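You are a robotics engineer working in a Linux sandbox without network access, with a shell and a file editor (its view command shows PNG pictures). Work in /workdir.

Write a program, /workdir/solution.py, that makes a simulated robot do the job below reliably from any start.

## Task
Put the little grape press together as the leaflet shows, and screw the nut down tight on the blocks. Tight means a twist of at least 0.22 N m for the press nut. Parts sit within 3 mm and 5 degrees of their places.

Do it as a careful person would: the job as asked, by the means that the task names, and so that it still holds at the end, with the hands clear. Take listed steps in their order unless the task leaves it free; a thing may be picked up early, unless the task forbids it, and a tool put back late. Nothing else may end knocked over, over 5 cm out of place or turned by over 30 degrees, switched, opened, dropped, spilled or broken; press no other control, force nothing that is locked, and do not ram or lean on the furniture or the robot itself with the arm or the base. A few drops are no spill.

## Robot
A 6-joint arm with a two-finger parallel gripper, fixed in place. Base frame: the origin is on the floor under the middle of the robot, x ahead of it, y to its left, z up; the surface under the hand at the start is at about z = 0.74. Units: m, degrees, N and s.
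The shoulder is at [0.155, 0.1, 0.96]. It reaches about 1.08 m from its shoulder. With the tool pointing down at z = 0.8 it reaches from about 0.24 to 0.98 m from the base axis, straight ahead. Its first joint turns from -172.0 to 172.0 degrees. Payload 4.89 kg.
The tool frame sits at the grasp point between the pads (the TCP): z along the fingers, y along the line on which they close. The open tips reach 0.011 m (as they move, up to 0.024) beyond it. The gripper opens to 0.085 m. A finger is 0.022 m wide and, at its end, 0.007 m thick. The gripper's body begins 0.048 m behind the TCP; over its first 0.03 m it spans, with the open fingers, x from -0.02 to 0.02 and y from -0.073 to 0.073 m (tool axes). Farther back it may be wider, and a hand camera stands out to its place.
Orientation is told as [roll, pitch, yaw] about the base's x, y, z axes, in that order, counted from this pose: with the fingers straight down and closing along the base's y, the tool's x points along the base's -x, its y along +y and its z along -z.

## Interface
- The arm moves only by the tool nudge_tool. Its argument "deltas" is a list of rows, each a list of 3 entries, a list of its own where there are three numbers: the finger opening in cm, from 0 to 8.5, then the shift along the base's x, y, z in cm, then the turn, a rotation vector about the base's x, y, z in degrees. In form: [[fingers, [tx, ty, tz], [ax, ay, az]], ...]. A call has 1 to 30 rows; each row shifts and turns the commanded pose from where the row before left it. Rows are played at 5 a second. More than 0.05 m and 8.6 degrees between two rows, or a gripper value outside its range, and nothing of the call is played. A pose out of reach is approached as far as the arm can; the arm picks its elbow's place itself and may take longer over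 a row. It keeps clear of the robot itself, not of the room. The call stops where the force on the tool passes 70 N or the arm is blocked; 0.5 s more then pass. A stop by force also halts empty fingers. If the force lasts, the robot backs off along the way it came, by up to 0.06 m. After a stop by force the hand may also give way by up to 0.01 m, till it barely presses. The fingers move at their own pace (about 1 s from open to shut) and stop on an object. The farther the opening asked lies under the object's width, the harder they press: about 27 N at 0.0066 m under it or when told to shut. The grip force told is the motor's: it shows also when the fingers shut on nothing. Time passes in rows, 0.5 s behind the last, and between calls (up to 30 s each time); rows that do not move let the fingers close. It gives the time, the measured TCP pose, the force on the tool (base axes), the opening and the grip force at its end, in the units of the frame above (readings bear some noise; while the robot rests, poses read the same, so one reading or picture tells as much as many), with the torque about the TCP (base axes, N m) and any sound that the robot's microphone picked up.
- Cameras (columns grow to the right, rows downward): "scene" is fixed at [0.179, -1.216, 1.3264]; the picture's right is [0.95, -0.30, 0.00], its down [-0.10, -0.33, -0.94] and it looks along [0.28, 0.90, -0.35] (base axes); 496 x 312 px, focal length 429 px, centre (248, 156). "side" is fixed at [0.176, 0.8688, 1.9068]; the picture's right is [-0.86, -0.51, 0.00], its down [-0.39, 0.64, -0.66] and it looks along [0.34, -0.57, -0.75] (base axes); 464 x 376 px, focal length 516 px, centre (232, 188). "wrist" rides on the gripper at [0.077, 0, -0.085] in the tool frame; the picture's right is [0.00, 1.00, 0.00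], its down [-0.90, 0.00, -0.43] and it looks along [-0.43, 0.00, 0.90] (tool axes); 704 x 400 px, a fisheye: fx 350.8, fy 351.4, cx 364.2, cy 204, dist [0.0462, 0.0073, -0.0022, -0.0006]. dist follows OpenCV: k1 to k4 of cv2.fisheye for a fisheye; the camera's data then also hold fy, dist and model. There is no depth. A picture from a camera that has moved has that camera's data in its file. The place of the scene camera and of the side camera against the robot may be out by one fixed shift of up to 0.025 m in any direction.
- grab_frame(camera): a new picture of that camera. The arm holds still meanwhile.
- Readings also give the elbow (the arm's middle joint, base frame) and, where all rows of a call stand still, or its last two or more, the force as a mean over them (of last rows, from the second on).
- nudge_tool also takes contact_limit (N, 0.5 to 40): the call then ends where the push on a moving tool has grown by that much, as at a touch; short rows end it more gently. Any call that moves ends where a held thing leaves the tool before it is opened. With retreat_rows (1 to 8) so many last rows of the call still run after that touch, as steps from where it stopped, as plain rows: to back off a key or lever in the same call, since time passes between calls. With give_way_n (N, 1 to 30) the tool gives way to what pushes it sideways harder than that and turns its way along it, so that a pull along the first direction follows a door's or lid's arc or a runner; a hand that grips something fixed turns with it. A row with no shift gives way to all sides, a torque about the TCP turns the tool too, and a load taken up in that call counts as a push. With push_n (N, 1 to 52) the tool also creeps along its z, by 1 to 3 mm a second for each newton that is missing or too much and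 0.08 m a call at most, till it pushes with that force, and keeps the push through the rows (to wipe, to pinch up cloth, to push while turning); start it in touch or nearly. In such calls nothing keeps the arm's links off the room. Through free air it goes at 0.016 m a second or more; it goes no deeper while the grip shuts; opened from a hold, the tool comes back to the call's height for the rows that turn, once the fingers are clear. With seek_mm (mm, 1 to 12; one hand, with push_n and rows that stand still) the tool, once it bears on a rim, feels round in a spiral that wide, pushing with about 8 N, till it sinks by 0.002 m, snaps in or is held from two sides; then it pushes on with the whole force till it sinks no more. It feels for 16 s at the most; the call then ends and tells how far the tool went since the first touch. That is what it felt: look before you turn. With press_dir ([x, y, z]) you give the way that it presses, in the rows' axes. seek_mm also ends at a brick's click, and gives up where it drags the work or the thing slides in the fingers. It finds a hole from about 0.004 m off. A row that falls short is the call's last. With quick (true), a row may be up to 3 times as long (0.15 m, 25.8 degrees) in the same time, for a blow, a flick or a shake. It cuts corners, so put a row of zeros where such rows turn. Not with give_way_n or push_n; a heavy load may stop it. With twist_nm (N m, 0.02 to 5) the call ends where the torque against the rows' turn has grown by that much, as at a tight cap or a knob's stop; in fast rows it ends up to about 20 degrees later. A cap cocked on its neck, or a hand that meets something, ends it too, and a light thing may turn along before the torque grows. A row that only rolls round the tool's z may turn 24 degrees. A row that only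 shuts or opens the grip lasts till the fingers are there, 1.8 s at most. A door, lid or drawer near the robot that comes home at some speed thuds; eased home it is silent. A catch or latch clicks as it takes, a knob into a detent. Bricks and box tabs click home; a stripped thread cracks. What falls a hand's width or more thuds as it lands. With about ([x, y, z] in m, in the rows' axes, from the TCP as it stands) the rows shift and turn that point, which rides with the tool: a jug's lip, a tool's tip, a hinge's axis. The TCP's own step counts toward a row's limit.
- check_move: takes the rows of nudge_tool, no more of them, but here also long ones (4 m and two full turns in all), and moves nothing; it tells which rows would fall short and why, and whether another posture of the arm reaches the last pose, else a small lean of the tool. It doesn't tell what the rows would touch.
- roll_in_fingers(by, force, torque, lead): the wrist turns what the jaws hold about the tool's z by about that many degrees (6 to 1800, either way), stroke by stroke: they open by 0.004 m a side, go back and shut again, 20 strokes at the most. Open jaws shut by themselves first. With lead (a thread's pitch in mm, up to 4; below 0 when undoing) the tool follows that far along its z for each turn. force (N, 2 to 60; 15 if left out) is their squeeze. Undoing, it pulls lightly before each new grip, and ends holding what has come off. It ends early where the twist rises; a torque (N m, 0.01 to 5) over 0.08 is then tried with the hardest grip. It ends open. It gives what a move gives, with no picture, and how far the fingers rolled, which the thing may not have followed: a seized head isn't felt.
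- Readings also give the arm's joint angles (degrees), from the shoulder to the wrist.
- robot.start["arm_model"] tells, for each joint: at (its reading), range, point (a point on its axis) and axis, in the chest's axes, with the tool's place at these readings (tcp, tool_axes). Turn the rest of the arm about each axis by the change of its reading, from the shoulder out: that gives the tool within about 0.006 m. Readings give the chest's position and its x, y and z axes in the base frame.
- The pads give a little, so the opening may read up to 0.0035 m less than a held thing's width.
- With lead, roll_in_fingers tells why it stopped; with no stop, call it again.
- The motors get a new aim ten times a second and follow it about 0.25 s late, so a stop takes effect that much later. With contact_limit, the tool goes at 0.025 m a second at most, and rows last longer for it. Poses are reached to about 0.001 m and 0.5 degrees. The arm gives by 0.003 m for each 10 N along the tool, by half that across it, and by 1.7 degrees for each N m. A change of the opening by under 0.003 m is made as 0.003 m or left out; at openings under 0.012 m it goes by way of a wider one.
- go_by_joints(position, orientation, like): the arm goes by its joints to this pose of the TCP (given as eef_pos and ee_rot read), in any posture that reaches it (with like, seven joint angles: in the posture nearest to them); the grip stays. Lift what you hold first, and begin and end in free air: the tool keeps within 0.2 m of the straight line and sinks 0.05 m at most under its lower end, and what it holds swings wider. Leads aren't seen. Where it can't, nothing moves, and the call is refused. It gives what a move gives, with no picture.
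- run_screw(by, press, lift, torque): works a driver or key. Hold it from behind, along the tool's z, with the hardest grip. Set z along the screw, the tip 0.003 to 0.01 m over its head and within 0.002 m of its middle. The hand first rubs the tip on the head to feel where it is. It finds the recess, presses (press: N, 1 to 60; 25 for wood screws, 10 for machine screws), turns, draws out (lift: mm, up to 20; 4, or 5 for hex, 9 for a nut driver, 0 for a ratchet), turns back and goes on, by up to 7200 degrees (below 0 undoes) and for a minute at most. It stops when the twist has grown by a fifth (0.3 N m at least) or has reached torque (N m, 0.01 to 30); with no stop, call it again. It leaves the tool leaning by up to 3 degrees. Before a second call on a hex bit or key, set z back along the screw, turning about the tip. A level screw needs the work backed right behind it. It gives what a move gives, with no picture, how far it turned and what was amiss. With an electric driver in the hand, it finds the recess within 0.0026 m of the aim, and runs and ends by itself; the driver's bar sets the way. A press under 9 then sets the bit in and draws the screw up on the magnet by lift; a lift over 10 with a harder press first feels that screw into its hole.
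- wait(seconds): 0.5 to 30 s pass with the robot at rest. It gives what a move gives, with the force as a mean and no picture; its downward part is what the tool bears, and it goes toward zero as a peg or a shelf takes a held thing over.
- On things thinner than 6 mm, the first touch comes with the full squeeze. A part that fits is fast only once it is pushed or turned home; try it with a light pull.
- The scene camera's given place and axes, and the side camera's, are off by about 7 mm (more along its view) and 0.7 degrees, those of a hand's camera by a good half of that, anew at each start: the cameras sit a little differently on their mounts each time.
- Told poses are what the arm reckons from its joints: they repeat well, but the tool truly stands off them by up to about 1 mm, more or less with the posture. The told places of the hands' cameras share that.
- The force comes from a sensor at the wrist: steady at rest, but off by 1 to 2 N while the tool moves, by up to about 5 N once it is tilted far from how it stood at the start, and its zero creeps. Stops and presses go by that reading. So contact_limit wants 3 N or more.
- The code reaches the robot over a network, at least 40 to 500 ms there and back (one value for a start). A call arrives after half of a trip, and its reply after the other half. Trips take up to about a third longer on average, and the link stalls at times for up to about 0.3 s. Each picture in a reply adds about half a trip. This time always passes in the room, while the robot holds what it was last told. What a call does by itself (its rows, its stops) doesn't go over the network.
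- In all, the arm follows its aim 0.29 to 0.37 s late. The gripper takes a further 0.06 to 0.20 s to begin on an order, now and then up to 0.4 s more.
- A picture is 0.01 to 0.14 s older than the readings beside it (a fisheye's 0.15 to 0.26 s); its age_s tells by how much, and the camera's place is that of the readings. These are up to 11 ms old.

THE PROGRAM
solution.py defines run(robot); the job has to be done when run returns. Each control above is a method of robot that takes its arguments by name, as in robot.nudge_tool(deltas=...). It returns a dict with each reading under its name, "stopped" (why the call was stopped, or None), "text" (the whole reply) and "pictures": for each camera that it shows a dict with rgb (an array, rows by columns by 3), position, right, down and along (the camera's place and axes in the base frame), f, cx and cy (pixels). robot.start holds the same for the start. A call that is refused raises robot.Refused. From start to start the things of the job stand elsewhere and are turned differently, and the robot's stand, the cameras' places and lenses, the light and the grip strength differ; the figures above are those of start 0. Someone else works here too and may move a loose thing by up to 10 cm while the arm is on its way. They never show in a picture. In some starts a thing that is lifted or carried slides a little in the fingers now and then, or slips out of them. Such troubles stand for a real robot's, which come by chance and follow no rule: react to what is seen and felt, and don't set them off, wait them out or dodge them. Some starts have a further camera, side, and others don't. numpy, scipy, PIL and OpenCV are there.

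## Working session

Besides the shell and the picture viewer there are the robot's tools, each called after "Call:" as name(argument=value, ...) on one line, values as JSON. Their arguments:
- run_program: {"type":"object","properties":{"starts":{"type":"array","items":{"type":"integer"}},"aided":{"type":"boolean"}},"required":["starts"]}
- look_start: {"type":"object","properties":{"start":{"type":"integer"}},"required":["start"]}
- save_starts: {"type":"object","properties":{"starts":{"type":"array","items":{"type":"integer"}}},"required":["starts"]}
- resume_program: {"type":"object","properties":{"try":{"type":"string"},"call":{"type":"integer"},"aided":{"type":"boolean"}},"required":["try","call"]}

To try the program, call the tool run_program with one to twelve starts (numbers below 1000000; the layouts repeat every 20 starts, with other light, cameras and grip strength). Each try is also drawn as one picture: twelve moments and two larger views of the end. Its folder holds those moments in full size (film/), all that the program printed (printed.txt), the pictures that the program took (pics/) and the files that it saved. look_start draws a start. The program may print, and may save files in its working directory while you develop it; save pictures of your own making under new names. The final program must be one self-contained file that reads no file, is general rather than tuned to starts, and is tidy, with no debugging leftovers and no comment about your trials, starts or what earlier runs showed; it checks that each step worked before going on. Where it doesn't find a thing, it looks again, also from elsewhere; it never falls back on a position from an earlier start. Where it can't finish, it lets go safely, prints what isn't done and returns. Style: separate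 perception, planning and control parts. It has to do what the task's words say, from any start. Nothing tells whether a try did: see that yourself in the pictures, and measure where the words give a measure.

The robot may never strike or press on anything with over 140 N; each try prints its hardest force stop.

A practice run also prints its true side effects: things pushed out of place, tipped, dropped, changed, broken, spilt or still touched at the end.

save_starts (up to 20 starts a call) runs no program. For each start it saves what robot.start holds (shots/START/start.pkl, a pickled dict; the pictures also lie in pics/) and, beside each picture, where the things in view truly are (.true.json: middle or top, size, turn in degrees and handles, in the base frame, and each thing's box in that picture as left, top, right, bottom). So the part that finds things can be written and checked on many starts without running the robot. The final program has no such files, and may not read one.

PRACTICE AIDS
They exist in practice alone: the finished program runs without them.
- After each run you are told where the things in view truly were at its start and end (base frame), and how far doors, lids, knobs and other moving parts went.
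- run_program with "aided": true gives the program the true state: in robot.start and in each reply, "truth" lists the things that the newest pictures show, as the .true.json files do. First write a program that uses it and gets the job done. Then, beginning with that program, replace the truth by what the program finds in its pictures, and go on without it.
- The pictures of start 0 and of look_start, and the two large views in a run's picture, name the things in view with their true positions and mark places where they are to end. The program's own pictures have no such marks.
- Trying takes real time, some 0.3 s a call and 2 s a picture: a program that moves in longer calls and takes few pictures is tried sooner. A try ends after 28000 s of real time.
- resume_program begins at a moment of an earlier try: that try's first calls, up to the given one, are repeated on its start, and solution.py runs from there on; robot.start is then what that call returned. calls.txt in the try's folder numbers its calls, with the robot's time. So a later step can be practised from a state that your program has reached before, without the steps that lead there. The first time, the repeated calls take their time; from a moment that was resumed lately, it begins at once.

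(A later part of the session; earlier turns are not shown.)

```bash
cd /workdir && cat src/e_planning.py
```

```text
# ---- What is to be done, and what stands where ------------------------------------------

class Place:
    """Where a part is to be put, in the frame of its base: the press, the rack, or None for the table.

    The part is lined up aside (along its y), led in over the height of the entry, and sits within the play.
    If it bears higher than that by less than the doubt, it is in all the same, and has slid in the fingers.
    """

    def __init__(self, shape, pose, entry=0.0, aside=0.0, play=mm(1.8), doubt=0.0, base=PRESS):
        self.shape, self.pose, self.base = shape, pose, base
        self.entry, self.aside, self.play, self.doubt = entry, aside, play, doubt


# The leaflet's steps. The staves are set in an order that leaves room for the hand.
STEPS = [
    [Place(BOARD, upright(0, 0, PRESS_FLOOR, yaw), mm(20), mm(24)) for yaw in (0, 180)],
    *([Place(BLOCK, turn("z", yaw) @ shift(0, BAR_OFFSET, mm(z)), 2 * NOTCH_DEPTH, mm(18)) for yaw in yaws]
      for z, yaws in ((75, (90, 270)), (107, (0, 180)))),
    *([Place(STAVE, raised(SLOTS[k], PRESS_FLOOR), mm(20), mm(22), doubt=mm(9))] for k in (3, 6, 1, 8, 2, 7, 4, 5, 0)),
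    [Place(HOOP, shift(0, 0, STACK_TOP - HOOP_BAND), HOOP_BAND, play=mm(2.2))],
    [Place(NUT, upright(0, 0, SPINDLE_TOP - mm(21), yaw), mm(21), play=mm(9)) for yaw in range(0, 180, 45)],
]

TABLE_GUESS = 0.74


class Bench:
    """What is known of the things on the table."""

    def __init__(self):
        self.press = self.rack = self.leaflet = None
        self.loose, self.fitted = [], []
        self.ground = np.zeros((0, 1, 2), np.float32)

    @property
    def level(self):
        return self.press.pose[2, 3] if self.press else TABLE_GUESS

    def things(self, *without):
        return [thing for thing in [self.press, self.rack, self.leaflet] + self.loose + self.fitted
                if thing is not None and thing not in without]

    def missing(self):
        """The shapes of the parts whose whereabouts are not known."""
        known = collections.Counter(part.shape for part in self.loose + self.fitted)
        return list((collections.Counter(PARTS) - known).elements())

    def spares(self, shape):
        """The loose parts of a shape, nearest to the press first; but if any have fallen onto it, those alone."""
        offsets = {part: part.middle - self.press.pose[:3, 3] for part in self.loose if part.shape is shape}
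        parts = sorted(offsets, key=lambda part: np.hypot(*offsets[part][:2]))
        return [part for part in parts if np.hypot(*offsets[part][:2]) < mm(115) and offsets[part][2] > mm(40)] or parts

    def base_of(self, place):
        return {PRESS: self.press, RACK: self.rack}.get(place.base)

    def goal(self, place):
        return Thing(place.shape, self.base_of(place).pose @ place.pose if place.base else place.pose)

    def riders(self, base):
        """The parts that go where the press or the rack goes."""
        if base is self.press:
            return self.fitted
        return [part for part in self.loose if part.shape is STAVE and base.distance(part.skin(mm(12))).min() < mm(3)]

    def relocate(self, base, pose):
        for part in self.riders(base):
            part.pose = pose @ np.linalg.inv(base.pose) @ part.pose
        base.pose = pose

    def open_places(self, step):
        return [place for place in step if not any(
            part.shape is place.shape and np.linalg.norm((part.middle - self.goal(place).middle)[:2]) < mm(10)
            for part in self.fitted)]

    def next_places(self):
        return next(filter(None, map(self.open_places, STEPS)), [])

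    def sits(self, part, place, doubt=0.0):
        """Whether a part is in a place, within what the job allows."""
        goal = self.goal(place)
        if part.shape in (HOOP, NUT):
            angle = tilt_of(part.pose)
        else:
            angle = min(gap(part.pose @ same, goal.pose)[1] for same in SAME[part.shape])
        x, y, z = part.middle - goal.middle
        near = np.hypot(x, y) < max(mm(2.6), place.play / 3) + doubt / 3
        return near and angle < 4.0 and -place.play - mm(2) < z < place.play + doubt

    def adopt(self, part):
        """Count a part as fitted if it is in a place of the press that is still open, and as loose if not."""
        self.forget(part)
        places = [place for step in STEPS for place in self.open_places(step) if place.shape is part.shape]
        (self.fitted if any(self.sits(part, place) for place in places) else self.loose).append(part)

    def forget(self, part):
        self.loose = [other for other in self.loose if other is not part]
        self.fitted = [other for other in self.fitted if other is not part]

    def mark_ground(self):
        """Widen the outline of what is surely table by the things that stand on it now."""
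        feet = np.vstack([thing.skin(mm(12)) for thing in self.things()])
        feet = feet[feet[:, 2] < self.level + mm(40), None, :2]
        self.ground = cv2.convexHull(np.vstack([self.ground, feet]).astype(np.float32))

    def inland(self, point):
        """How far a point lies within that outline."""
        return cv2.pointPolygonTest(self.ground, (float(point[0]), float(point[1])), True)

    def clearance(self, points, without=None, most=0.04):
        """How far points keep from the table and from all things but one."""
        least = min(most, points[:, 2].min() - self.level + mm(1.5))
        for thing in self.things(without):
            near = points[np.linalg.norm(points - thing.middle, axis=1) < thing.shape.ball[1] + least]
            if len(near):
                least = min(least, thing.distance(near).min())
        return least


class Terrain:
    """How high the things stand above the table, on a grid round the robot."""

    STEP, HALF, MARGIN = mm(5), 280, mm(16)

    def __init__(self, bench, without=None):
        self.level, self.tops = bench.level, np.zeros((2 * self.HALF, 2 * self.HALF), np.float32)
        for thing in bench.things(without):
            points = thing.skin(mm(4))
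            np.maximum.at(self.tops, self.index(points), points[:, 2] - self.level)
        self.widened = cv2.dilate(self.tops, cv2.getStructuringElement(cv2.MORPH_ELLIPSE, (7, 7)))

    def index(self, points):
        cells = np.clip((points[..., :2] / self.STEP + self.HALF).astype(np.int32), 0, 2 * self.HALF - 1)
        return cells[..., 0], cells[..., 1]

    def lift(self, points, floor):
        """How far each set of points has to rise to clear the things, and a floor above the table."""
        return (self.level + np.maximum(self.widened[self.index(points)] + self.MARGIN, floor) - points[..., 2]).max(-1)

    def _open(self):
        return ndimage.distance_transform_edt(self.tops == 0) * self.STEP

    def free_radius(self, points):
        return self._open[self.index(points)]


# ---- Grips ------------------------------------------------------------------------------

@functools.lru_cache(maxsize=None)
def _hand_skin(millimetres, coarse):
    return np.vstack([solid.skin(mm(12 if coarse else 3 if solid.high[2] > -0.02 else 7))
                      for solid in make_hand(millimetres).solids])


def hand_skin(opening, coarse=False):
    """Points over the hand at an opening, closest together on the fingers."""
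    return _hand_skin(round(opening / MM), coarse)


FIRM = 130  # square mm of pad; with less, a part does not stand being pressed on


def purchase(held, width):
    """How many square mm of each pad bear on a part, which is given in the tool's frame."""
    pads = ([(mm(x), side * (width / 2 - mm(1)), tip_reach(width) - mm(z))
             for x in range(-10, 11) for z in range(1, 37)] for side in (1, -1))
    return min(np.sum(held.distance(pad) < 0) for pad in pads)


class Grip:
    """A way to hold a part: where the finger tips are in its frame (z up the fingers), and how wide it is there.

    With a deep grip the tips may bear before the part does, which is then let go that far short of its place.
    """

    def __init__(self, tips, width, cost=0.0, spare=mm(24), slack=mm(6), short=0.0):
        self.tips, self.width, self.cost, self.short = tips, width, cost, short
        self.approach, self.release = min(width + spare, WIDEST), width + slack
        self.tool = self.askew(0)

    @functools.lru_cache(maxsize=None)
    def askew(self, degrees):
        """The tool's pose when it is rolled off the part's faces, so that the part tips as the fingers close."""
        return self.tips @ turn("x", degrees) @ DOWN @ shift(0, 0, -tip_reach(self.width))

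    @functools.lru_cache(maxsize=None)
    def weakness(self, shape):
        """A cost for how little of the pads bears on the part; inf if too little, or if the hand is in the way."""
        held = Thing(shape, inverse(self.tool))
        area, clear = purchase(held, self.width), held.distance(hand_skin(self.width + mm(3))).min() > 0
        return float(4 * ramp(-area, -180, -40)) if clear and area > 30 else np.inf


def bar_grips(y, top, depths):
    """Towards one end and leaning out, so that the hand keeps away from the spindle."""
    return [Grip(shift(end * mm(x), y, top - mm(depth)) @ turn("y", end * lean) @ turn("z", side),
                 2 * BAR_HALF_WIDTH, cost=(x + lean) / 30 + (depths[0] - depth) / 4 + ((side == 0) != (end > 0)))
            for end in (1, -1) for side in (0, 180) for depth in depths
            for x, lean in ((20, 15), (20, 25), (26, 15), (20, 35))]


def grips_round(pinches, width, depths, cost=0.0):
    """Grips from all round the y axis of each pinch frame, with the tips so many mm beyond that axis."""
    return [Grip(pinch @ turn("y", lean) @ shift(0, 0, -mm(depth)) @ turn("z", side), width,
                 cost + 3 + (depths[0] - depth) / 4, spare=mm(18))
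            for pinch in pinches for lean in range(0, 360, 15) for depth in depths for side in (0, 180)]


# The grips for a part that stands as it was laid out. Those that turn its bulk to the camera cost less.
GRIPS = {
    BOARD: bar_grips(BAR_OFFSET, BOARD_HEIGHT, (15, 12)),
    BLOCK: bar_grips(0.0, BLOCK_HEIGHT, (22,)),
    STAVE: [Grip(shift(end * mm(x), 0, STAVE_HEIGHT - mm(depth)) @ turn("z", side), 2 * STAVE_HALF_THICKNESS,
                 cost=x / 5 + (20 - depth) / 4 + x / 6 * ((side == 0) != (end > 0)), spare=mm(14), slack=mm(4))
            for side in (0, 180) for end in (1, -1) for x, depth in ((1, 20), (6, 20), (11, 20), (14, 16), (17, 16))],
    HOOP: [Grip(turn("z", angle) @ shift(0, (HOOP_INNER + HOOP_OUTER) / 2, HOOP_BAND - mm(4)) @ turn("z", side),
                HOOP_OUTER - HOOP_INNER, short=mm(5.5)) for angle in range(0, 360, 30) for side in (0, 180)],
    NUT: [Grip(shift(0, 0, mm(13)) @ turn("z", side), 2 * NUT_HUB) for side in (0, 180)],
}

# More grips, for a part that has fallen or stands in an awkward spot.
MORE_GRIPS = {
    BOARD: grips_round([shift(mm(x), BAR_OFFSET, mm(27)) for x in (-28, 0, 28)], 2 * BAR_HALF_WIDTH, (4, 0))
    + grips_round([shift(0, mm(31), mm(5.7))], mm(46.8), (2, -5), cost=1)
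    + grips_round([shift(0, mm(y), mm(5.7)) @ turn("x", 90) for y in (13, 47)], mm(11.4), (3, 0), cost=1),
    BLOCK: grips_round([shift(mm(x), 0, mm(19)) for x in (-30, 0, 30)], 2 * BAR_HALF_WIDTH, (3, -5))
    + grips_round([shift(mm(x), 0, mm(19)) @ turn("x", 90) for x in (-14, 0, 14)], BLOCK_HEIGHT, (4, -1)),
    STAVE: grips_round([shift(0, 0, mm(z)) for z in (20, 55, 88)], 2 * STAVE_HALF_THICKNESS, (6, -3))
    + grips_round([upright(0, 0, mm(z), 90) for z in (20, 55, 85)], 2 * STAVE_HALF_WIDTH, (2, -3, -6)),
    HOOP: grips_round([shift(0, (HOOP_INNER + HOOP_OUTER) / 2, mm(21))], HOOP_OUTER - HOOP_INNER, (3,)),
    NUT: grips_round([upright(0, 0, mm(21), yaw) for yaw in (-25, 0, 25)], 2 * NUT_HUB, (7, 2)),
}
ALL_GRIPS = {shape: GRIPS[shape] + MORE_GRIPS[shape] for shape in GRIPS}
ASKEW = (0, -14, 14, -26, 26)


# ---- Choosing grips, places and routes --------------------------------------------------

HOVER = mm(70)       # above a grip, where the hand stops to look
MOST_LEAN = 62.0
LOW, HIGH, ALOFT = mm(45, 190, 300)  # floors for travel: over known things, strayed things, and anything

Transfer = collections.namedtuple("Transfer", "part same grip askew place")


class Planner:
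    """Chooses grips and routes that the arm reaches and that touch nothing."""

    def __init__(self, kinematics, bench):
        self.kinematics, self.bench = kinematics, bench
        self.setbacks = collections.Counter()

    def posture(self, tool, leeway=0.0):
        """The joint angles for a pose; None if the arm does not reach it, or its links would touch something."""
        angles, radius = self.kinematics.solve(tool, leeway), self.kinematics.LINK_RADIUS
        clear = angles is not None and self.bench.clearance(self.kinematics.links(angles), most=radius) >= radius
        return angles if clear else None

    def effort(self, tool, height, leeway=0.0):
        """A cost for working at a pose and a height above it; inf where the arm cannot."""
        low, high = (self.posture(raised(tool, rise), leeway) for rise in (0.0, height))
        if low is None or high is None:
            return np.inf
        return float(3 * ramp(-high[2], -35, -14) + 3 * ramp(abs(low[5]), 145, 170) + abs(low[5]) / 180)

    def room(self, tool, opening, least):
        """The hand's clearance on its way straight down to a pose; it is not sought further below the least."""
        points, room = apply(tool, hand_skin(opening)), mm(10)
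        for height in mm(0, 12, 30, 55, 85):
            if room > least:
                room = self.bench.clearance(points + (0, 0, height), most=room)
        return room

    def pick_cost(self, part, tool, grip):
        tool = raised(tool, max(self.bench.level - part.skin(mm(12))[:, 2].min(), 0.0))  # no part lies in the table
        effort = self.effort(tool, HOVER)
        room = self.room(tool, grip.approach, mm(2)) if effort < np.inf else 0.0
        if room > mm(2):
            room = self.bench.clearance(apply(tool, hand_skin(grip.width)), part, room)
            effort = max(effort, self.effort(self.way_out(part) @ tool, HOVER))
        return effort + 4 * ramp(-room, mm(-7), mm(-2)) if room > mm(2) else np.inf

    def place_cost(self, tool, grip, least=mm(0.3), leeway=0.0):
        tool = raised(tool, grip.short)
        effort = self.effort(tool, mm(110), leeway)
        room = self.room(tool, grip.release, least) if effort < np.inf else least
        room = self.bench.clearance(apply(tool, hand_skin(grip.width)), most=room) if room > least else least
        return effort + 4 * ramp(-room, mm(-4), mm(-0.3)) if room > least else np.inf

    def covered(self, thing, others, heights):
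        """Whether one of the others is in a thing's way at these heights above where it is."""
        lifted = [Thing(thing.shape, raised(thing.pose, height)) for height in heights]
        return any(overlap(one, other) for one in lifted for other in others)

    def way_out(self, part):
        """The shift that draws a part on the table out from under the press's pan, so that it can be lifted."""
        press, skin = self.bench.press, part.skin(mm(6))
        outward = unit((part.middle - press.pose[:3, 3]) * (1, 1, 0))
        for distance in np.arange(0, mm(120), mm(10)) if skin[:, 2].min() < self.bench.level + mm(12) else ():
            if min(press.distance(skin + distance * outward + (0, 0, z)).min() for z in mm(0, 15, 30, 45)) > mm(10):
                return shift(*distance * outward)
        return np.eye(4)

    def transfer(self, part, places, grips, askew=(0,)):
        """The cheapest way to take a part to one of the places with one grip, or None."""
        if self.covered(Thing(part.shape, self.way_out(part) @ part.pose), self.bench.things(part), mm(10, 25, 50)):
            return None
        others = [thing for thing in self.bench.loose if thing is not part]
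        goals = [(place, goal.pose) for place in places for goal in [self.bench.goal(place)]
                 if not self.covered(goal, others, mm(0, 20, 45))]
        starts, options = [part.pose @ same for same in SAME[part.shape]], []
        swings = [[gap(start, goal)[1] / 180 for _, goal in goals] for start in starts]
        for grip in grips:
            ends = [(k, lean) for k, (_, goal) in enumerate(goals) if (lean := lean_of(goal @ grip.tool)) < MOST_LEAN]
            for (n, start), degrees in itertools.product(enumerate(starts), askew if ends else ()):
                if (lean := lean_of(start @ grip.askew(degrees))) < MOST_LEAN:
                    cost = grip.cost + 2 * self.setbacks[grip] + abs(degrees) / 4 + (lean / 45) ** 2
                    options += [(cost + (end / 45) ** 2 + swings[n][k], n, grip, degrees, k) for k, end in ends]

        picking = functools.cache(lambda n, grip, degrees: self.pick_cost(part, starts[n] @ grip.askew(degrees), grip))
        placing = functools.cache(lambda grip, k: self.place_cost(goals[k][1] @ grip.tool, grip))
        least, best, patience = np.inf, None, 400
        for cost, n, grip, degrees, k in sorted(options, key=lambda option: option[0]):
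            patience -= best is not None
            if cost >= least or not patience:
                break
            cost += grip.weakness(part.shape)
            cost += picking(n, grip, degrees) if cost < least else 0.0
            cost += placing(grip, k) if cost < least else 0.0
            if cost < least:
                least, best = cost, Transfer(part, SAME[part.shape][n], grip, degrees, goals[k][0])
        return best

    def parking(self, shape, lie, part=None):
        """Where a part can be set down to be gripped anew: the rack for a stave, else roomy spots of the table."""
        if shape is STAVE and tilt_of(lie) == 0:
            return [Place(STAVE, place, mm(18), play=mm(4), doubt=mm(9), base=RACK) for place in RACK_PLACES]
        spots = square_grid(self.bench.press.middle, 30, 0.02, self.bench.level).reshape(-1, 3)
        spots = spots[[self.bench.inland(spot) > 0.03 for spot in spots]]
        merit = np.minimum(Terrain(self.bench, part).free_radius(spots), 0.16)
        merit -= 0.5 * np.maximum(np.abs(np.linalg.norm(spots[:, :2] - self.kinematics.base, axis=1) - 0.6) - 0.1, 0)
        places = []
        for _ in range(3):
            spot = spots[merit.argmax()]
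            merit[np.linalg.norm(spots - spot, axis=1) < 0.08] = -1
            poses = (upright(*spot, yaw) @ resting(shape, lie) for yaw in range(0, 360, 30))
            places += [Place(shape, pose, mm(5), play=mm(6), doubt=mm(6), base=None) for pose in poses]
        return places

    def stand_up(self, part):
        """A transfer that leaves a part standing, or nearer to it, where there is room; None if there is none."""
        shape = part.shape
        choices = (self.parking(shape, lie, part) for lie in STANDS[shape])
        return next(filter(None, (self.transfer(part, places, ALL_GRIPS[shape], ASKEW) for places in choices)), None)

    def move_out(self, part):
        """A transfer that lays a part down where it can then be stood up; None if there is none."""
        shape, pose = part.shape, part.pose
        places = [place for lie in LIES[shape][1:] for place in self.parking(shape, lie, part)]
        while transfer := self.transfer(part, places, ALL_GRIPS[shape], ASKEW):
            part.pose = transfer.place.pose
            leads_on, part.pose = self.stand_up(part), pose
            if leads_on:
                return transfer
            places = [place for place in places if gap(place.pose, transfer.place.pose)[1] > 1]
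        return None

    def next_transfer(self, places):
        """Take a part straight to one of the places; failing that, to where it can be gripped better."""
        shape = places[0].shape
        parts = self.bench.spares(shape)
        fallen = [part for part in parts if min(tilt_of(part.pose @ same) for same in SAME[shape]) > 8]
        standing = [part for part in parts if part not in fallen]
        attempts = itertools.chain(
            (self.transfer(part, places, GRIPS[shape]) for part in standing + fallen),
            (self.transfer(part, places, GRIPS[shape], ASKEW) for part in standing + fallen),
            map(self.stand_up, fallen + standing), map(self.move_out, fallen + standing))
        return next(filter(None, attempts), None)

    def _slides(self, part):
        """The free ways for a part over the table, as (cost, heading, distance): the roomier the end, the cheaper."""
        skin, terrain = part.skin(mm(6)) + (0, 0, mm(4)), Terrain(self.bench, part)
        least, rim = self.bench.clearance(skin, part, mm(4)) - mm(0.5), min(self.bench.inland(part.middle), 0.02)
        flattest = part.pose[:2, np.abs(part.pose[2, :3]).argmin()]
        for degrees in range(0, 360, 30):
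            heading = np.degrees(np.arctan2(*flattest[::-1])) + degrees
            for distance in np.arange(mm(15), mm(160), mm(15)):
                way = apply(turn("z", heading), (distance, 0, 0))
                if self.bench.clearance(skin + way, part) < least or self.bench.inland(part.middle + way) < rim:
                    break
                room = terrain.free_radius(skin + way)
                yield 8 * distance + (degrees % 90 > 0) / 2 - 80 * np.minimum(room, 0.06).mean(), heading, distance

    def shove(self, part):
        """Where shut fingers begin and end to push a part along the table into the open; None if they cannot."""
        bench, hand = self.bench, hand_skin(0.0)
        slides = [slide for slide in self._slides(part) if slide[2] > mm(40)]
        stances = [(lean / 40 + (roll % 180 > 0) / 2, turn("z", side) @ turn("y", lean) @ turn("z", roll - side) @ DOWN)
                   for lean, sides in ((0, (0,)), (25, range(90, 271, 45)), (45, range(90, 271, 45)))
                   for side in sides for roll in range(0, 360, 90)]

        @functools.cache
        def start_of(heading, stance):
            tool = turn("z", heading) @ stances[stance][1] @ shift(0, 0, -tip_reach(0.0))
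            tool = shift(*part.middle[:2], bench.level + mm(2.5) - apply(tool, hand)[:, 2].min()) @ tool
            while part.distance(apply(tool, hand)).min() < mm(7):
                tool = shift(*apply(turn("z", heading), (-mm(3), 0, 0))) @ tool
            return tool if self.room(tool, 0.0, mm(3)) > mm(3) and self.effort(tool, HOVER) < np.inf else None

        options = [(cost + stance[0], heading, distance, k)
                   for cost, heading, distance in slides for k, stance in enumerate(stances)]
        for _, heading, distance, k in sorted(options) if part.skin(mm(6))[:, 2].min() < bench.level + mm(4) else ():
            if (start := start_of(heading, k)) is not None:
                way = apply(turn("z", heading), (distance + mm(8), 0, 0))
                passed = [shift(*fraction * way) @ start for fraction in np.linspace(1, 0, 10)]
                if all(bench.clearance(apply(tool, hand), part) > mm(3) for tool in passed):
                    if self.effort(passed[0], HOVER) < np.inf:
                        return start, passed[0]
        return None

    def set_down(self, held, grip):
        """Parking places for the part that is in the hand: the best one for each way that it can be laid."""
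        for lie in STANDS[held.shape] + LIES[held.shape][1:]:
            costs = {}
            for place in self.parking(held.shape, lie):
                goal = self.bench.goal(place)
                tool = goal.pose @ inverse(held.pose)
                if lean_of(tool) < MOST_LEAN + 10 and not self.covered(goal, self.bench.loose, mm(0, 20)):
                    costs[place] = self.place_cost(tool, grip)
            if min(costs.values(), default=np.inf) < np.inf:
                yield min(costs, key=costs.get)

    @staticmethod
    def swept(opening, held):
        return np.vstack([hand_skin(opening, True)] + ([held.skin(mm(8))] if held else []))

    def headroom(self, tool, opening, held):
        """How far the hand has to rise, with what it holds, to be free to go sideways."""
        return max(0.0, Terrain(self.bench).lift(apply(tool, self.swept(opening, held)), LOW))

    def route(self, start, goal, opening, held, floor):
        """Poses from above the start to above the goal that pass over or round everything; None if there are none.

        A part is carried low, over the table and past other things, so that a fall does the least harm.
        """
        terrain, way = Terrain(self.bench), (goal - start)[:2, 3]
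        corners = self.kinematics.between(start, goal, np.linspace(0, 1, 9))
        swing = sum(gap(*pair)[1] for pair in itertools.pairwise(corners))
        fractions = np.linspace(0, 1, 16 + int(np.linalg.norm(way) / 0.012 + swing / 8))
        straight = np.array(self.kinematics.between(start, goal, fractions))
        if held:
            straight[1:-1, 2, 3] = min(start[2, 3], goal[2, 3])
        cloud, options = apply_each(straight, self.swept(opening, held)).astype(np.float32), []
        ahead = unit(np.array([*way, 0.0]) + 1e-9)
        for along, across in itertools.product((0, -0.08, 0.08), (0, -0.05, 0.05, -0.1, 0.1, -0.17, 0.17)):
            bulge = np.outer(4 * fractions * (1 - fractions), along * ahead + across * np.cross((0, 0, 1), ahead))
            poses = straight.copy()
            poses[:, :3, 3] += bulge
            heights = poses[:, 2, 3] + np.maximum(terrain.lift(cloud + bulge[:, None].astype(np.float32), floor), 0)
            steps = np.linalg.norm(np.diff(poses[:, :2, 3], axis=0, prepend=poses[:1, :2, 3]), axis=1)
            gone = np.cumsum(steps) + mm(2) * swing * fractions
            heights = (heights - 1.2 * np.abs(gone[:, None] - gone)).max(1)
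            poses[:, 2, 3] = np.minimum(np.maximum.accumulate(heights), np.maximum.accumulate(heights[::-1])[::-1])
            risk = np.ones(len(poses))
            if held:
                middles = apply_each(poses, held.middle[None])[:, 0]
                risk += 8 * (middles[:, 2] - self.bench.level) + 2 * (terrain.widened[terrain.index(middles)] > 0)
                risk += 5 * ramp(-np.array([self.bench.inland(middle) for middle in middles]), -0.04, 0.02)
            options.append((steps @ risk + 2 * poses[:, 2, 3].max(), list(poses)))
        for _, poses in sorted(options, key=lambda option: option[0]):
            checked = [pose for pose in poses[::3] if gap(pose, start)[0] > mm(60)] + poses[-1:]
            if all(self.posture(pose, 5.0) is not None for pose in checked):
                return poses
        return None

    def routes(self, start, goal, opening, held, floor):
        """The route to a goal, or two by way of a pose nearer to the base, as when the arm is too stretched to rise."""
        if way := self.route(start, goal, opening, held, floor):
            return way
        stop = start.copy()
        stop[:3, 3] = self.kinematics.around(0.55, self.kinematics.polar(start[:3, 3])[1], self.bench.level + 0.3)
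        first = self.posture(goal, 5.0) is not None and self.route(start, stop, opening, held, LOW)
        second = first and self.route(first[-1], goal, opening, held, floor)
        return first + second if second else None
```

```bash
cd /workdir && cat src/d_kinematics.py src/f_arm.py
```

```text
# ======================================================================================
# Planning
# ======================================================================================

DOWN = np.diag([-1.0, 1.0, -1.0, 1.0])


def tool_pose(reading):
    pose = shift(*reading["eef_pos"])
    pose[:3, :3] = Rotation.from_euler("xyz", reading["ee_rot"], degrees=True).as_matrix()
    return pose @ DOWN


def lean_of(tool):
    return 180.0 - tilt_of(tool)


def lean_and_heading(tool):
    """A tool's orientation as a turn about the vertical followed by a lean (a rotation vector)."""
    axis = np.cross((0, 0, -1.0), tool[:3, 2])
    lean = unit(axis) * np.arctan2(np.linalg.norm(axis), -tool[2, 2])
    return lean, yaw_of(twist([0, 0, 0, *-lean]) @ tool @ DOWN)


class Kinematics:
    """The arm's joints, in the elbow-up posture that it starts in."""

    # Narrower than the joints' ranges, so that the arm keeps clear of itself and of its stand.
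    LIMITS = np.array([(-109, 125), (-40, 100), (14, 152), (20, 220), (20, 160), (-168, 168)])
    LINK_RADIUS = mm(70)

    def __init__(self, start):
        model = start["arm_model"]
        used = [k for k, axis in enumerate(model["axis"]) if np.any(axis)]
        chest = shift(*start["chest position"])
        chest[:3, :3] = np.array(start["chest axes"]).T
        self.start = np.array(model["at"])[used]
        self.points = apply(chest, np.array(model["point"])[used])
        self.axes = unit(np.array(model["axis"])[used] @ chest[:3, :3].T)
        self.cross = np.array([np.cross(np.eye(3), axis) for axis in self.axes])
        self.home = tool_pose(start)
        self.base = self.points[0, :2]

    def polar(self, point):
        x, y = point[:2] - self.base
        return float(np.hypot(x, y)), float(np.degrees(np.arctan2(y, x)))

    def around(self, radius, azimuth, z):
        return apply(upright(*self.base, z, azimuth), (radius, 0, 0))

    def forward(self, angles):
        """The tool pose at these angles, with each joint's axis and middle."""
        change = np.radians(angles - self.start)[:, None, None]
        turns = np.eye(3) + np.sin(change) * self.cross + (1 - np.cos(change)) * self.cross @ self.cross
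        links = np.tile(np.eye(4), (6, 1, 1))
        links[:, :3, :3], links[:, :3, 3] = turns, self.points - np.einsum("kij,kj->ki", turns, self.points)
        chain = np.array(list(itertools.accumulate(links, np.matmul)))
        axes, points = (np.einsum("kij,kj->ki", chain[:, :3, :3], vectors) for vectors in (self.axes, self.points))
        return chain[-1] @ self.home, axes, points + chain[:, :3, 3]

    def solve(self, goal, leeway=0.0):
        """The joint angles for a tool pose, or None where they are beyond their limits by more than the leeway."""
        swing = wrap(self.polar(goal[:3, 3])[1] - self.polar(self.home[:3, 3])[1])
        roll = swing - lean_and_heading(goal)[1] + lean_and_heading(self.home)[1]
        angles = self.start + (swing, 0, 0, 0, 0, roll)
        for _ in range(25):
            tool, axes, points = self.forward(angles)
            error = np.concatenate([goal[:3, 3] - tool[:3, 3], untwist(goal @ inverse(tool))[3:]])
            if np.abs(error).max() < 1e-3:
                angles[[0, 5]] = wrap(angles[[0, 5]])
                within = (self.LIMITS[:, 0] - leeway <= angles) & (angles <= self.LIMITS[:, 1] + leeway)
                return angles if within.all() else None
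            slopes = np.hstack([np.cross(axes, tool[:3, 3] - points), axes])
            step = np.degrees(np.linalg.solve(slopes @ slopes.T + 1e-5 * np.eye(6), slopes @ error))
            angles = angles + step / max(1.0, np.abs(step).max() / 25.0)
            angles[2] = max(angles[2], 4.0)
        return None

    def links(self, angles):
        """Points along the middle of the forearm and the wrist."""
        elbow, first, second = self.forward(angles)[2][2:5]
        return np.vstack([np.linspace(elbow, first, 9), np.linspace(first, second, 4)])

    def between(self, start, goal, fractions):
        """Tool poses on the straight way between two, rolling the way that the wrist can."""
        (lean, heading), (goal_lean, goal_heading) = lean_and_heading(start), lean_and_heading(goal)
        ends = [self.polar(pose[:3, 3])[1] + self.start[0] - self.polar(self.home[:3, 3])[1] for pose in (start, goal)]
        expected = ends[1] - ends[0] - wrap(ends[1] - goal_heading) + wrap(ends[0] - heading)
        swing = expected + wrap(goal_heading - heading - expected)
        return [shift(*(start[:3, 3] + t * (goal[:3, 3] - start[:3, 3])))
                @ twist([0, 0, 0, *(lean + t * (goal_lean - lean))]) @ turn("z", heading + t * swing) @ DOWN
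                for t in fractions]


def looking_at(point, distance, heading, slant):
    """The tool pose that aims the camera at a point, along a heading and slanted from the vertical."""
    camera = upright(*point, heading) @ turn("y", -slant) @ DOWN @ turn("z", 90) @ shift(0, 0, -distance)
    return camera @ inverse(CAMERA_ON_TOOL)


# ======================================================================================
# Control
# ======================================================================================

class Trouble(Exception):
    """A step did not work; the spot tells where to look for what has become of things."""

    def __init__(self, message, spot=None):
        super().__init__(message)
        self.spot = spot


class NoWay(Trouble):
    """The arm has no clear way to a pose."""


class Arm:
    """Moves the tool. It keeps track of the pose that was last commanded, and of what is held, in the tool's frame."""

    def __init__(self, robot, planner):
        self.robot, self.reading = robot, robot.start
        self.planner, self.kinematics = planner, planner.kinematics
        self.optics = Optics()
        self.aim, self.asked_opening = self.tool, WIDEST
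        self.held = self.grip = None

    @property
    def tool(self):
        return tool_pose(self.reading)

    @property
    def opening(self):
        return self.reading["gripper_width"]

    @property
    def carried(self):
        return Thing(self.held.shape, self.tool @ self.held.pose)

    def _check_hold(self):
        left = "left the tool" in (self.reading["stopped"] or "")
        if self.held and (left or self.opening < self.grip.width - mm(5)):
            part, self.held = self.carried, None
            raise Trouble(f"the {part.shape.name} slipped out of the fingers", part.middle)

    def _nudge(self, poses, **options):
        rows = [[100 * float(self.asked_opening), (100 * (pose - before)[:3, 3]).tolist(),
                 np.degrees(untwist(pose @ inverse(before))[3:]).tolist()]
                for before, pose in itertools.pairwise([self.aim] + poses)]
        self.reading = self.robot.nudge_tool(deltas=rows, **options)
        distance, angle = gap(poses[-1], self.tool)
        arrived = not self.reading["stopped"] and distance < mm(5) and angle < 2.5
        if not arrived or "seek_mm" in options:
            self.aim = self.tool
        elif "push_n" in options:
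            self.aim = raised(poses[-1], self.tool[2, 3] - poses[-1][2, 3] - mm(0.3) * options["push_n"])
        else:
            self.aim = blend(poses[-1], self.tool, 0.25 if distance < mm(2) else 0.8)
        self._check_hold()
        return arrived

    def _follow(self, poses, **options):
        """Play the poses as rows, and come to rest; tells whether the tool came to the last one."""
        poses = poses + poses[-1:]
        return all(self._nudge(poses[first:first + 30], **options) for first in range(0, len(poses), 30))

    @staticmethod
    def _rows(chain, pace):
        """Rows along a chain of poses that begin and end softly, at most a pace or 8 degrees apart."""
        steps = [max(distance / pace, angle / 8.0, 1e-6) for distance, angle in map(gap, chain, chain[1:])]
        marks = np.cumsum([0.0] + steps)
        even = np.linspace(0, 1, 1 + int(np.ceil(1.4 * marks[-1])))[1:]
        eased = np.interp((even - 0.35 * np.sin(2 * np.pi * even) / (2 * np.pi)) * marks[-1], marks, range(len(chain)))
        return [blend(chain[k], chain[k + 1], along - k) for along in eased for k in [min(int(along), len(steps) - 1)]]

    def _line(self, start, goal, pace):
        return self._rows(self.kinematics.between(start, goal, np.linspace(0, 1, 9)), pace)

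    def feel(self, *goals, pace=mm(5), **options):
        """Go straight from pose to pose under one of the robot's guards; tells whether the tool got there."""
        legs = itertools.pairwise((self.aim, *goals))
        return self._follow([pose for start, goal in legs for pose in self._line(start, goal, pace)], **options)

    def roll(self, degrees, **options):
        """Turn evenly about the vertical, in one call."""
        angles = np.linspace(0, degrees, 1 + int(np.ceil(abs(degrees) / 8.2)))[1:]
        self._follow([about(self.aim[:3, 3], turn("z", angle)) @ self.aim for angle in angles], **options)

    def seek(self):
        """Feel round for the way in, pressing down lightly."""
        self._follow([self.aim] * 2, push_n=10, seek_mm=3, press_dir=[0, 0, -1])

    def _pass(self, poses):
        if not self._follow(poses):
            raise Trouble("the arm did not get where it was sent", self.tool[:3, 3])

    def move(self, goal, pace=mm(12)):
        self._pass(self._line(self.aim, goal, pace))

    def travel(self, goal, opening=0.0, floor=LOW):
        """Go to a pose over or round everything, changing to an opening on the way (0 keeps the grip)."""
        way = self.planner.routes(self.aim, goal, max(self.opening, opening), self.held, floor)
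        if way is None:
            raise NoWay("there is no clear way for the arm")
        self.asked_opening, pace = opening, mm(30 if self.held else 45)
        self._pass(self._line(self.aim, way[0], pace) + self._rows(way, pace) + self._line(way[-1], goal, mm(25)))

    def rise(self, least=0.0):
        """Go straight up, as far as the arm reaches, till the hand is clear of things however wide it opens next."""
        heights = [self.planner.headroom(self.aim, opening, self.held) for opening in (self.opening, mm(45), WIDEST)]
        goals = (raised(self.aim, height) for height in np.arange(max(least, *heights), 0.0, -mm(5)))
        self.feel(next((goal for goal in goals if self.kinematics.solve(goal, 8.0) is not None), self.aim), pace=mm(14))

    def set_fingers(self, opening):
        self.asked_opening = opening
        self._nudge([self.aim])

    def look(self):
        return View(self.robot.grab_frame(camera="wrist")["pictures"]["wrist"], self.optics, self.opening)
```

```bash
cd /workdir && grep -a -n "" runs/031_start35/log.txt | sed -n 1,110p | cut -c1-220; cat dev/state.py; cat dev/t_log.py
```

```text
1: 35 calibrated 5 0.944 [0.748, -0.005, 0.739] -100 [0.003, 0.0001, 0.0015, -0.0062, 0.0095, -0.0088]
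2: 35 surveyed True []
3: 35 plan half board press 0 [20.0 28.0 24.0 | 0.0 15.0 0.0] [0.0 0.0 45.0 | 0.0 0.0 0.0]
4: 38       confidence half board 0.726 [0.999]
5: 38   confirm half board 0.726 [1.0 0.3 -0.5 | 0.0 0.0 4.7]
6: 40       confidence half board 0.672 [0.988]
7: 40   confirm half board 0.672 [0.2 0.1 0.1 | 0.0 0.0 -0.1]
8: 41   shut 0.018 43.9 [-0.1 -0.0 -0.2 | -0.1 0.1 0.0]
9: 44   hold 0.719 [0.7 -0.0 1.0 | -0.0 1.4 0.0]
10: 44     base 0.845 [0.2 -0.1 0.5 | 0.0 0.0 0.1] off [-0.8 23.9 43.9 | -0.2 1.5 0.1]
11: 46   hold 0.752 [0.8 0.0 0.9 | -0.1 1.4 0.1]
12: 46     base 0.935 [-0.2 0.3 0.2 | 0.0 0.0 -0.0] off [1.0 0.1 25.1 | 0.1 -0.2 0.1]
13: 47   touch [0.5 0.2 17.2 | 0.0 -0.2 0.1] [0.3, 0.7, 0.0]
14: 48   seek [-2.2 -1.0 7.9 | -0.7 2.5 -0.6] stopped in row 3: it sank and bears again, or is held from two sides; the commanded pose i
15: 50   hold 0.764 [1.0 -0.2 -1.1 | 0.1 -0.7 -0.2]
16: 50     base 0.844 [0.0 -0.0 -0.3 | 0.0 0.0 -0.0] off [1.6 23.7 45.7 | -0.0 -2.1 0.0]
17: 52   hold 0.778 [1.0 -0.2 -1.0 | 0.1 -0.7 -0.2]
18: 52     base 0.93 [0.2 0.1 0.1 | 0.0 0.0 -0.0] off [1.3 0.3 23.9 | 0.2 -0.4 0.1]
19: 53   touch [0.6 0.3 19.2 | 0.1 -0.4 0.0] [0.9, 0.4, 0.0]
20: 54   seek [-0.4 -1.3 8.9 | -0.5 1.1 0.3] stopped in row 3: it sank and bears again, or is held from two sides; the commanded pose i
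21: 55 TROUBLE the half board does not go into its place [0.803, -0.015, 0.847]
22: 58   hold 0.662 [0.2 -0.1 -0.0 | 0.2 -0.6 -0.2]
23: 60   hold 0.675 [0.2 -0.1 0.0 | 0.2 -0.5 -0.3]
24: 61   touch [0.3 0.4 -0.9 | 0.2 0.3 -0.2] [-0.3, 0.0, -1.3]
25: 64       confidence half board 0.819 [0.989]
26: 64   left 0.819 [0.3 -0.3 -0.4 | 0.0 0.0 -0.2]
27: 76     refind press 0.936 [-0.2 -0.2 -0.3 | 0.0 0.0 0.0]
28: 76 plan half board press 0 [26.0 28.0 24.0 | 0.0 15.0 0.0] [0.0 0.0 45.0 | 0.0 0.0 0.0]
29: 78       confidence half board 0.831 [0.999]
30: 78   confirm half board 0.831 [-0.2 -0.4 -0.3 | 0.0 0.0 -0.2]
31: 80       confidence half board 0.814 [0.986]
32: 80   confirm half board 0.814 [0.6 0.2 -0.2 | 0.0 0.0 -0.1]
33: 81   shut 0.018 43.8 [-1.2 0.2 0.0 | -0.0 0.0 0.0]
34: 82 FORCED half board 5 22 None
35: 83 TROUBLE the half board slipped out of the fingers [0.741, -0.167, 0.83]
36: 95     refind press 0.929 [-0.3 -0.1 0.0 | 0.0 0.0 -0.1]
37: 95       confidence half board 0.853 [0.99, 0.994, 0.976, 0.959, 0.973]
38: 95       confidence half board 0.852 [0.99, 0.994, 0.977, 0.959, 0.973]
39: 95       confidence half board 0.852 [0.99, 0.994, 0.976, 0.959, 0.973]
40: 95       confidence half board 0.852 [0.99, 0.994, 0.977, 0.958, 0.973]
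41: 95       confidence half board 0.851 [0.99, 0.994, 0.976, 0.959, 0.973]
42: 95       confidence half board 0.85 [0.99, 0.994, 0.977, 0.959, 0.973]
43: 95     locate half board 0.853 [720.2 -130.2 789.8 | -123.8 29.4 -15.0]
44: 95       confidence block 0.847 [0.979, 0.997, 0.996, 0.992, 0.985]
45: 95     check block 0.847 [-2.8 1.8 -0.2 | 0.0 0.0 1.8]
46: 95       confidence block 0.848 [0.983, 0.996, 0.997, 0.977, 0.991]
47: 95     check block 0.848 [0.0 -0.0 -0.0 | 0.0 0.0 -3.6]
48: 95       confidence block 0.8 [0.897, 0.982, 0.986, 0.949, 0.998]
49: 95     check block 0.8 [-0.4 0.8 -0.1 | 0.0 0.0 -4.0]
50: 95 plan half board press 0 [-20.0 28.0 24.0 | -23.5 -0.0 178.5] [0.0 0.0 45.0 | 0.0 0.0 180.0]
51: 98       confidence half board 0.81 [0.994]
52: 98   confirm half board 0.81 [-0.3 0.0 -0.1 | 0.0 0.0 2.9]
53:100       confidence half board 0.74 [0.991]
54:100   confirm half board 0.74 [-0.0 -0.2 0.0 | 0.0 0.0 0.1]
55:101   shut 0.018 44.4 [-0.6 -0.0 -0.3 | 0.0 0.1 -0.1]
56:104   hold 0.762 [0.3 -0.1 -0.6 | 0.0 0.6 -0.1]
57:104     base 0.945 [0.2 0.7 0.3 | 0.0 0.0 0.1] off [0.7 25.4 45.1 | 0.1 -0.7 0.2]
58:106   hold 0.772 [0.3 -0.1 -0.6 | 0.0 0.6 -0.1]
59:106     base 0.931 [0.1 -0.4 0.1 | 0.0 0.0 -0.0] off [-0.7 0.3 24.5 | -0.1 -0.2 0.3]
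60:107   touch [-0.0 -0.8 -0.0 | 0.0 -0.5 -0.2] [0.4, 0.6, -0.1]
61:110       confidence half board 0.856 [0.998]
62:110   left 0.856 [-1.2 -0.2 -0.9 | 0.0 0.0 -0.2]
63:110 shove [808.4 -128.8 766.3 | 123.7 130.8 0.0] [695.5 -135.1 766.3 | 123.7 130.8 0.0]
64:116 TROUBLE a half board had to be pushed into the open [0.704, -0.134, 0.766]
65:128     refind press 0.935 [-0.4 -0.2 -0.5 | 0.0 0.0 -0.0]
66:128       confidence half board 0.812 [0.987, 0.993, 0.953, 0.997, 0.988]
67:128       confidence half board 0.812 [0.986, 0.993, 0.953, 0.997, 0.988]
68:128       confidence half board 0.812 [0.987, 0.993, 0.953, 0.997, 0.988]
69:128       confidence half board 0.81 [0.987, 0.993, 0.953, 0.997, 0.988]
70:128       confidence half board 0.81 [0.986, 0.993, 0.953, 0.997, 0.988]
71:128       confidence half board 0.81 [0.987, 0.993, 0.953, 0.997, 0.988]
72:128     locate half board 0.812 [638.9 -137.5 789.6 | -123.7 21.8 -11.3]
73:128       confidence block 0.865 [0.983, 0.993, 0.992, 0.976, 0.964]
74:128     check block 0.865 [0.2 -0.1 -0.0 | 0.0 0.0 0.1]
75:128       confidence block 0.826 [0.991, 0.995, 0.99, 0.983, 0.943]
76:128     check block 0.826 [0.1 -0.2 -0.5 | 0.0 0.0 -0.0]
77:128       confidence half board 0.795 [0.999, 1.0, 1.0, 1.0, 0.984]
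78:128     check half board 0.795 [-0.6 -0.5 -0.3 | 0.0 0.0 -0.2]
79:128 plan half board None 14 [0.0 16.0 5.7 | 90.0 0.0 0.0] [564.7 -319.7 770.2 | -31.7 18.3 -58.1]
80:131       confidence half board 0.916 [0.982]
81:131   confirm half board 0.916 [0.4 -0.2 0.3 | -0.6 0.2 -0.0]
82:133       confidence half board 0.818 [0.966]
83:133   confirm half board 0.818 [-0.2 -0.0 0.2 | -0.7 0.1 -0.4]
84:134   shut 0.0128 43.8 [-0.0 0.3 0.0 | 0.8 -0.5 0.0]
85:136   hold 0.364 [0.9 -0.0 -0.4 | -0.0 -0.8 -0.0]
86:138   hold 0.502 [0.5 0.3 0.4 | 0.0 -0.2 -0.1]
87:140   hold 0.558 [0.5 0.4 0.4 | -0.0 -0.2 -0.2]
88:141   touch [-0.0 -1.2 1.2 | 0.0 0.2 0.1] [0.4, 0.6, -0.4]
89:144       confidence half board 0.257 [0.416]
90:144   left 0.158 [1.7 0.8 -1.1 | -1.4 1.3 0.3]
91:144 TROUBLE the half board may not have stayed in its place [0.596, -0.302, 0.767]
92:156       confidence block 0.847 [0.88, 0.981, 0.995, 0.98, 0.996]
93:156     check block 0.847 [-0.1 -0.6 -0.0 | 0.0 0.0 -2.9]
94:156       confidence block 0.872 [0.952, 0.955, 0.971, 0.987, 0.988]
95:156     check block 0.872 [-0.3 -0.5 -0.0 | 0.0 0.0 -0.0]
96:156       confidence half board 0.255 [0.907, 0.602, 0.937, 0.657, 0.867]
97:156     check half board 0.255 [-0.8 4.9 -9.6 | 2.7 0.0 -1.3]
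98:156       confidence half board 0.792 [0.999, 0.997, 0.995, 0.999, 0.999]
99:156       confidence half board 0.793 [0.999, 0.997, 0.995, 0.999, 0.999]
100:156       confidence half board 0.795 [0.999, 0.997, 0.995, 0.999, 0.999]
101:156       confidence half board 0.796 [0.999, 0.997, 0.995, 0.999, 0.999]
102:156       confidence half board 0.794 [0.999, 0.997, 0.995, 0.999, 0.999]
103:156       confidence half board 0.795 [0.999, 0.997, 0.996, 0.999, 0.999]
104:156     locate half board 0.796 [561.7 -321.6 739.0 | 0.0 -0.0 -61.3]
105:156 plan half board press 0 [20.0 28.0 24.0 | 0.0 15.0 0.0] [0.0 0.0 45.0 | 0.0 0.0 0.0]
106:159       confidence half board 0.867 [1.0]
107:159   confirm half board 0.867 [0.1 -0.2 -0.6 | -0.0 0.0 0.2]
108:161       confidence half board 0.683 [0.987]
109:161   confirm half board 0.683 [0.1 0.3 0.4 | 0.0 -0.0 -0.1]
110:162   shut 0.018 43.2 [0.4 -0.0 -0.4 | 0.1 -0.1 0.1]
"""Recorded tries: the program's state before a call, and that call's picture"""
exec(open('/workdir/dev/load.py').read())
import types
SHAPES={s.name:s for s in (BLOCK,BOARD,STAVE,RACK,HOOP,FULL_RACK,NUT,PRESS,LEAFLET)}
ALLGRIPS=[g for d in (GRIPS,MORE_GRIPS) for v in d.values() for g in v]
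def unpack(x):
    if isinstance(x,list): return [unpack(y) for y in x]
    if isinstance(x,tuple) and x[0]=='T': return Thing(SHAPES[x[1]],x[2])
    if isinstance(x,tuple) and x[0]=='A': return np.array(x[1])
    return x
@functools.lru_cache(maxsize=3)
def record(d):
    return pickle.load(open(f'/workdir/runs/{d}/rec.pkl','rb'))+pickle.load(open(f'/workdir/runs/{d}/snap.pkl','rb'))
def state(d,n,after=False):
    """n as in log.txt: the number of calls made"""
    start,calls,snaps,res=record(d); s=snaps[n if after else n-1]; b=Bench()
    for k,v in s['bench'].items(): setattr(b,k,unpack(v))
    b.ground=b.ground.astype(np.float32); o=Optics(); o.offset=np.array(s['offset']); o.grey=np.array(s['grey'],np.float32)
    S=types.SimpleNamespace(bench=b,optics=o,held=unpack(s['held']),grip=None if s['grip'] is None else ALLGRIPS[s['grip']],view=None,reply=calls[n-1][2])
    S.planner=Planner(Kinematics(res['start'] if res else start),b); S.view=view_at(d,n,o)
    return S
def view_at(d,n,o):
    start,calls,_,_=record(d)
    if calls[n-1][0]!='grab_frame': return None
    w=next((c[2]['gripper_width'] for c in calls[:n][::-1] if 'gripper_width' in c[2]),start['gripper_width']); p=calls[n-1][2]['pictures']['wrist']
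    return View(dict(p,rgb=cv2.imdecode(p['rgb'],1)),o,w)
def looks(d,lo=1,hi=10**9): return [n+1 for n,c in enumerate(record(d)[1]) if c[0]=='grab_frame' and lo<=n+1<=hi]
def save(ims,cols=2,scale=1.0): cv2.imwrite('/workdir/tmp/v.png',mont(ims,cols,scale,cv2.INTER_AREA))
def label(im,t): im=im.copy(); cv2.putText(im,str(t),(5,20),0,.7,(255,0,0),2); return im
import pickle, time, traceback
def err(pose):
    v=untwist(pose); return '['+' '.join('%.1f'%x for x in v[:3]*1e3)+' | '+' '.join('%.1f'%x for x in np.degrees(v[3:]))+']'
_LOG=[]; _CALLS=[]; _SNAP=[]; _A=[None]; _RESUME=None
SHAPES={s.name:s for s in (BLOCK,BOARD,STAVE,RACK,HOOP,FULL_RACK,NUT,PRESS,LEAFLET)}
def note(*a):
    f=lambda x: '%.3g'%x if isinstance(x,(float,np.floating)) else str(np.round(x,4 if np.abs(x).max(initial=0)<.02 else 3).tolist()) if isinstance(x,np.ndarray) else str(x)[:90]
    _LOG.append('%3d '%len(_CALLS)+' '.join(map(f,a)))
def _pack(x):
    if isinstance(x,Thing): return ('T',x.shape.name,x.pose.tolist())
    if isinstance(x,Shape): return ('S',x.name)
    if isinstance(x,list): return [_pack(y) for y in x]
    if isinstance(x,np.ndarray): return ('A',x.tolist())
    return x
def _unpack(x):
    if isinstance(x,list): return [_unpack(y) for y in x]
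    if isinstance(x,tuple) and x[0]=='T': return Thing(SHAPES[x[1]],x[2])
    if isinstance(x,tuple) and x[0]=='S': return SHAPES[x[1]]
    if isinstance(x,tuple) and x[0]=='A': return np.array(x[1])
    return x
_ALLGRIPS=[g for d in (GRIPS,MORE_GRIPS) for v in d.values() for g in v]
def snapshot(A):
    return dict(bench={k:_pack(v) for k,v in vars(A.bench).items()},offset=A.arm.optics.offset.tolist(),grey=A.arm.optics.grey.tolist(),asked=float(A.arm.asked_opening),
                held=_pack(A.arm.held),grip=A.arm.grip and _ALLGRIPS.index(A.arm.grip))
def restore(A,s):
    for k,v in s['bench'].items(): setattr(A.bench,k,_unpack(v))
    A.bench.ground=A.bench.ground.astype(np.float32)
    A.arm.optics.offset=np.array(s['offset']); A.arm.optics.grey=np.array(s['grey'],np.float32); A.arm.asked_opening=s['asked']
    A.arm.held=_unpack(s['held']); A.arm.grip=None if s['grip'] is None else _ALLGRIPS[s['grip']]
class Recorder:
    def __init__(s,r): s._r=r; s.start=r.start; s.Refused=r.Refused
    def __getattr__(s,name):
        def call(**kw):
            _SNAP.append(snapshot(_A[0]))
            rep=getattr(s._r,name)(**kw); keep=dict(rep)
            keep['pictures']={k:dict(p,rgb=cv2.imencode('.png',np.asarray(p['rgb']))[1]) for k,p in (rep.get('pictures') or {}).items()}
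            _CALLS.append((name,kw,keep))
            if rep.get('stopped') and not {'contact_limit','twist_nm','seek_mm'}&set(kw) or 'heard' in rep.get('text',''): note('!!',name,(rep.get('stopped') or '')[:60],[l for l in rep['text'].splitlines() if 'heard' in l])
            return rep
        return call
_init=Assembly.__init__
def _new_init(self,robot):
    if _RESUME: robot.start=dict(_RESUME['start'],**{k:v for k,v in robot.start.items() if k!='arm_model'})
    _init(self,robot); _A[0]=self
    if _RESUME: self.arm.kinematics.__init__(_RESUME['start']); restore(self,_RESUME)
Assembly.__init__=_new_init
_run=run
def run(robot):
    t=time.process_time(); rec=Recorder(robot)
    try: _run(rec)
    except Exception: _LOG.append(traceback.format_exc()); print(_LOG[-1][-600:])
    finally:
        note('cpu',time.process_time()-t,'rss',__import__('resource').getrusage(0).ru_maxrss/1e3); _SNAP.append(snapshot(_A[0]))
        open('log.txt','w').write('\n'.join(_LOG)+'\n'); pickle.dump((rec.start,_CALLS),open('rec.pkl','wb')); pickle.dump((_SNAP,_RESUME),open('snap.pkl','wb'))
```

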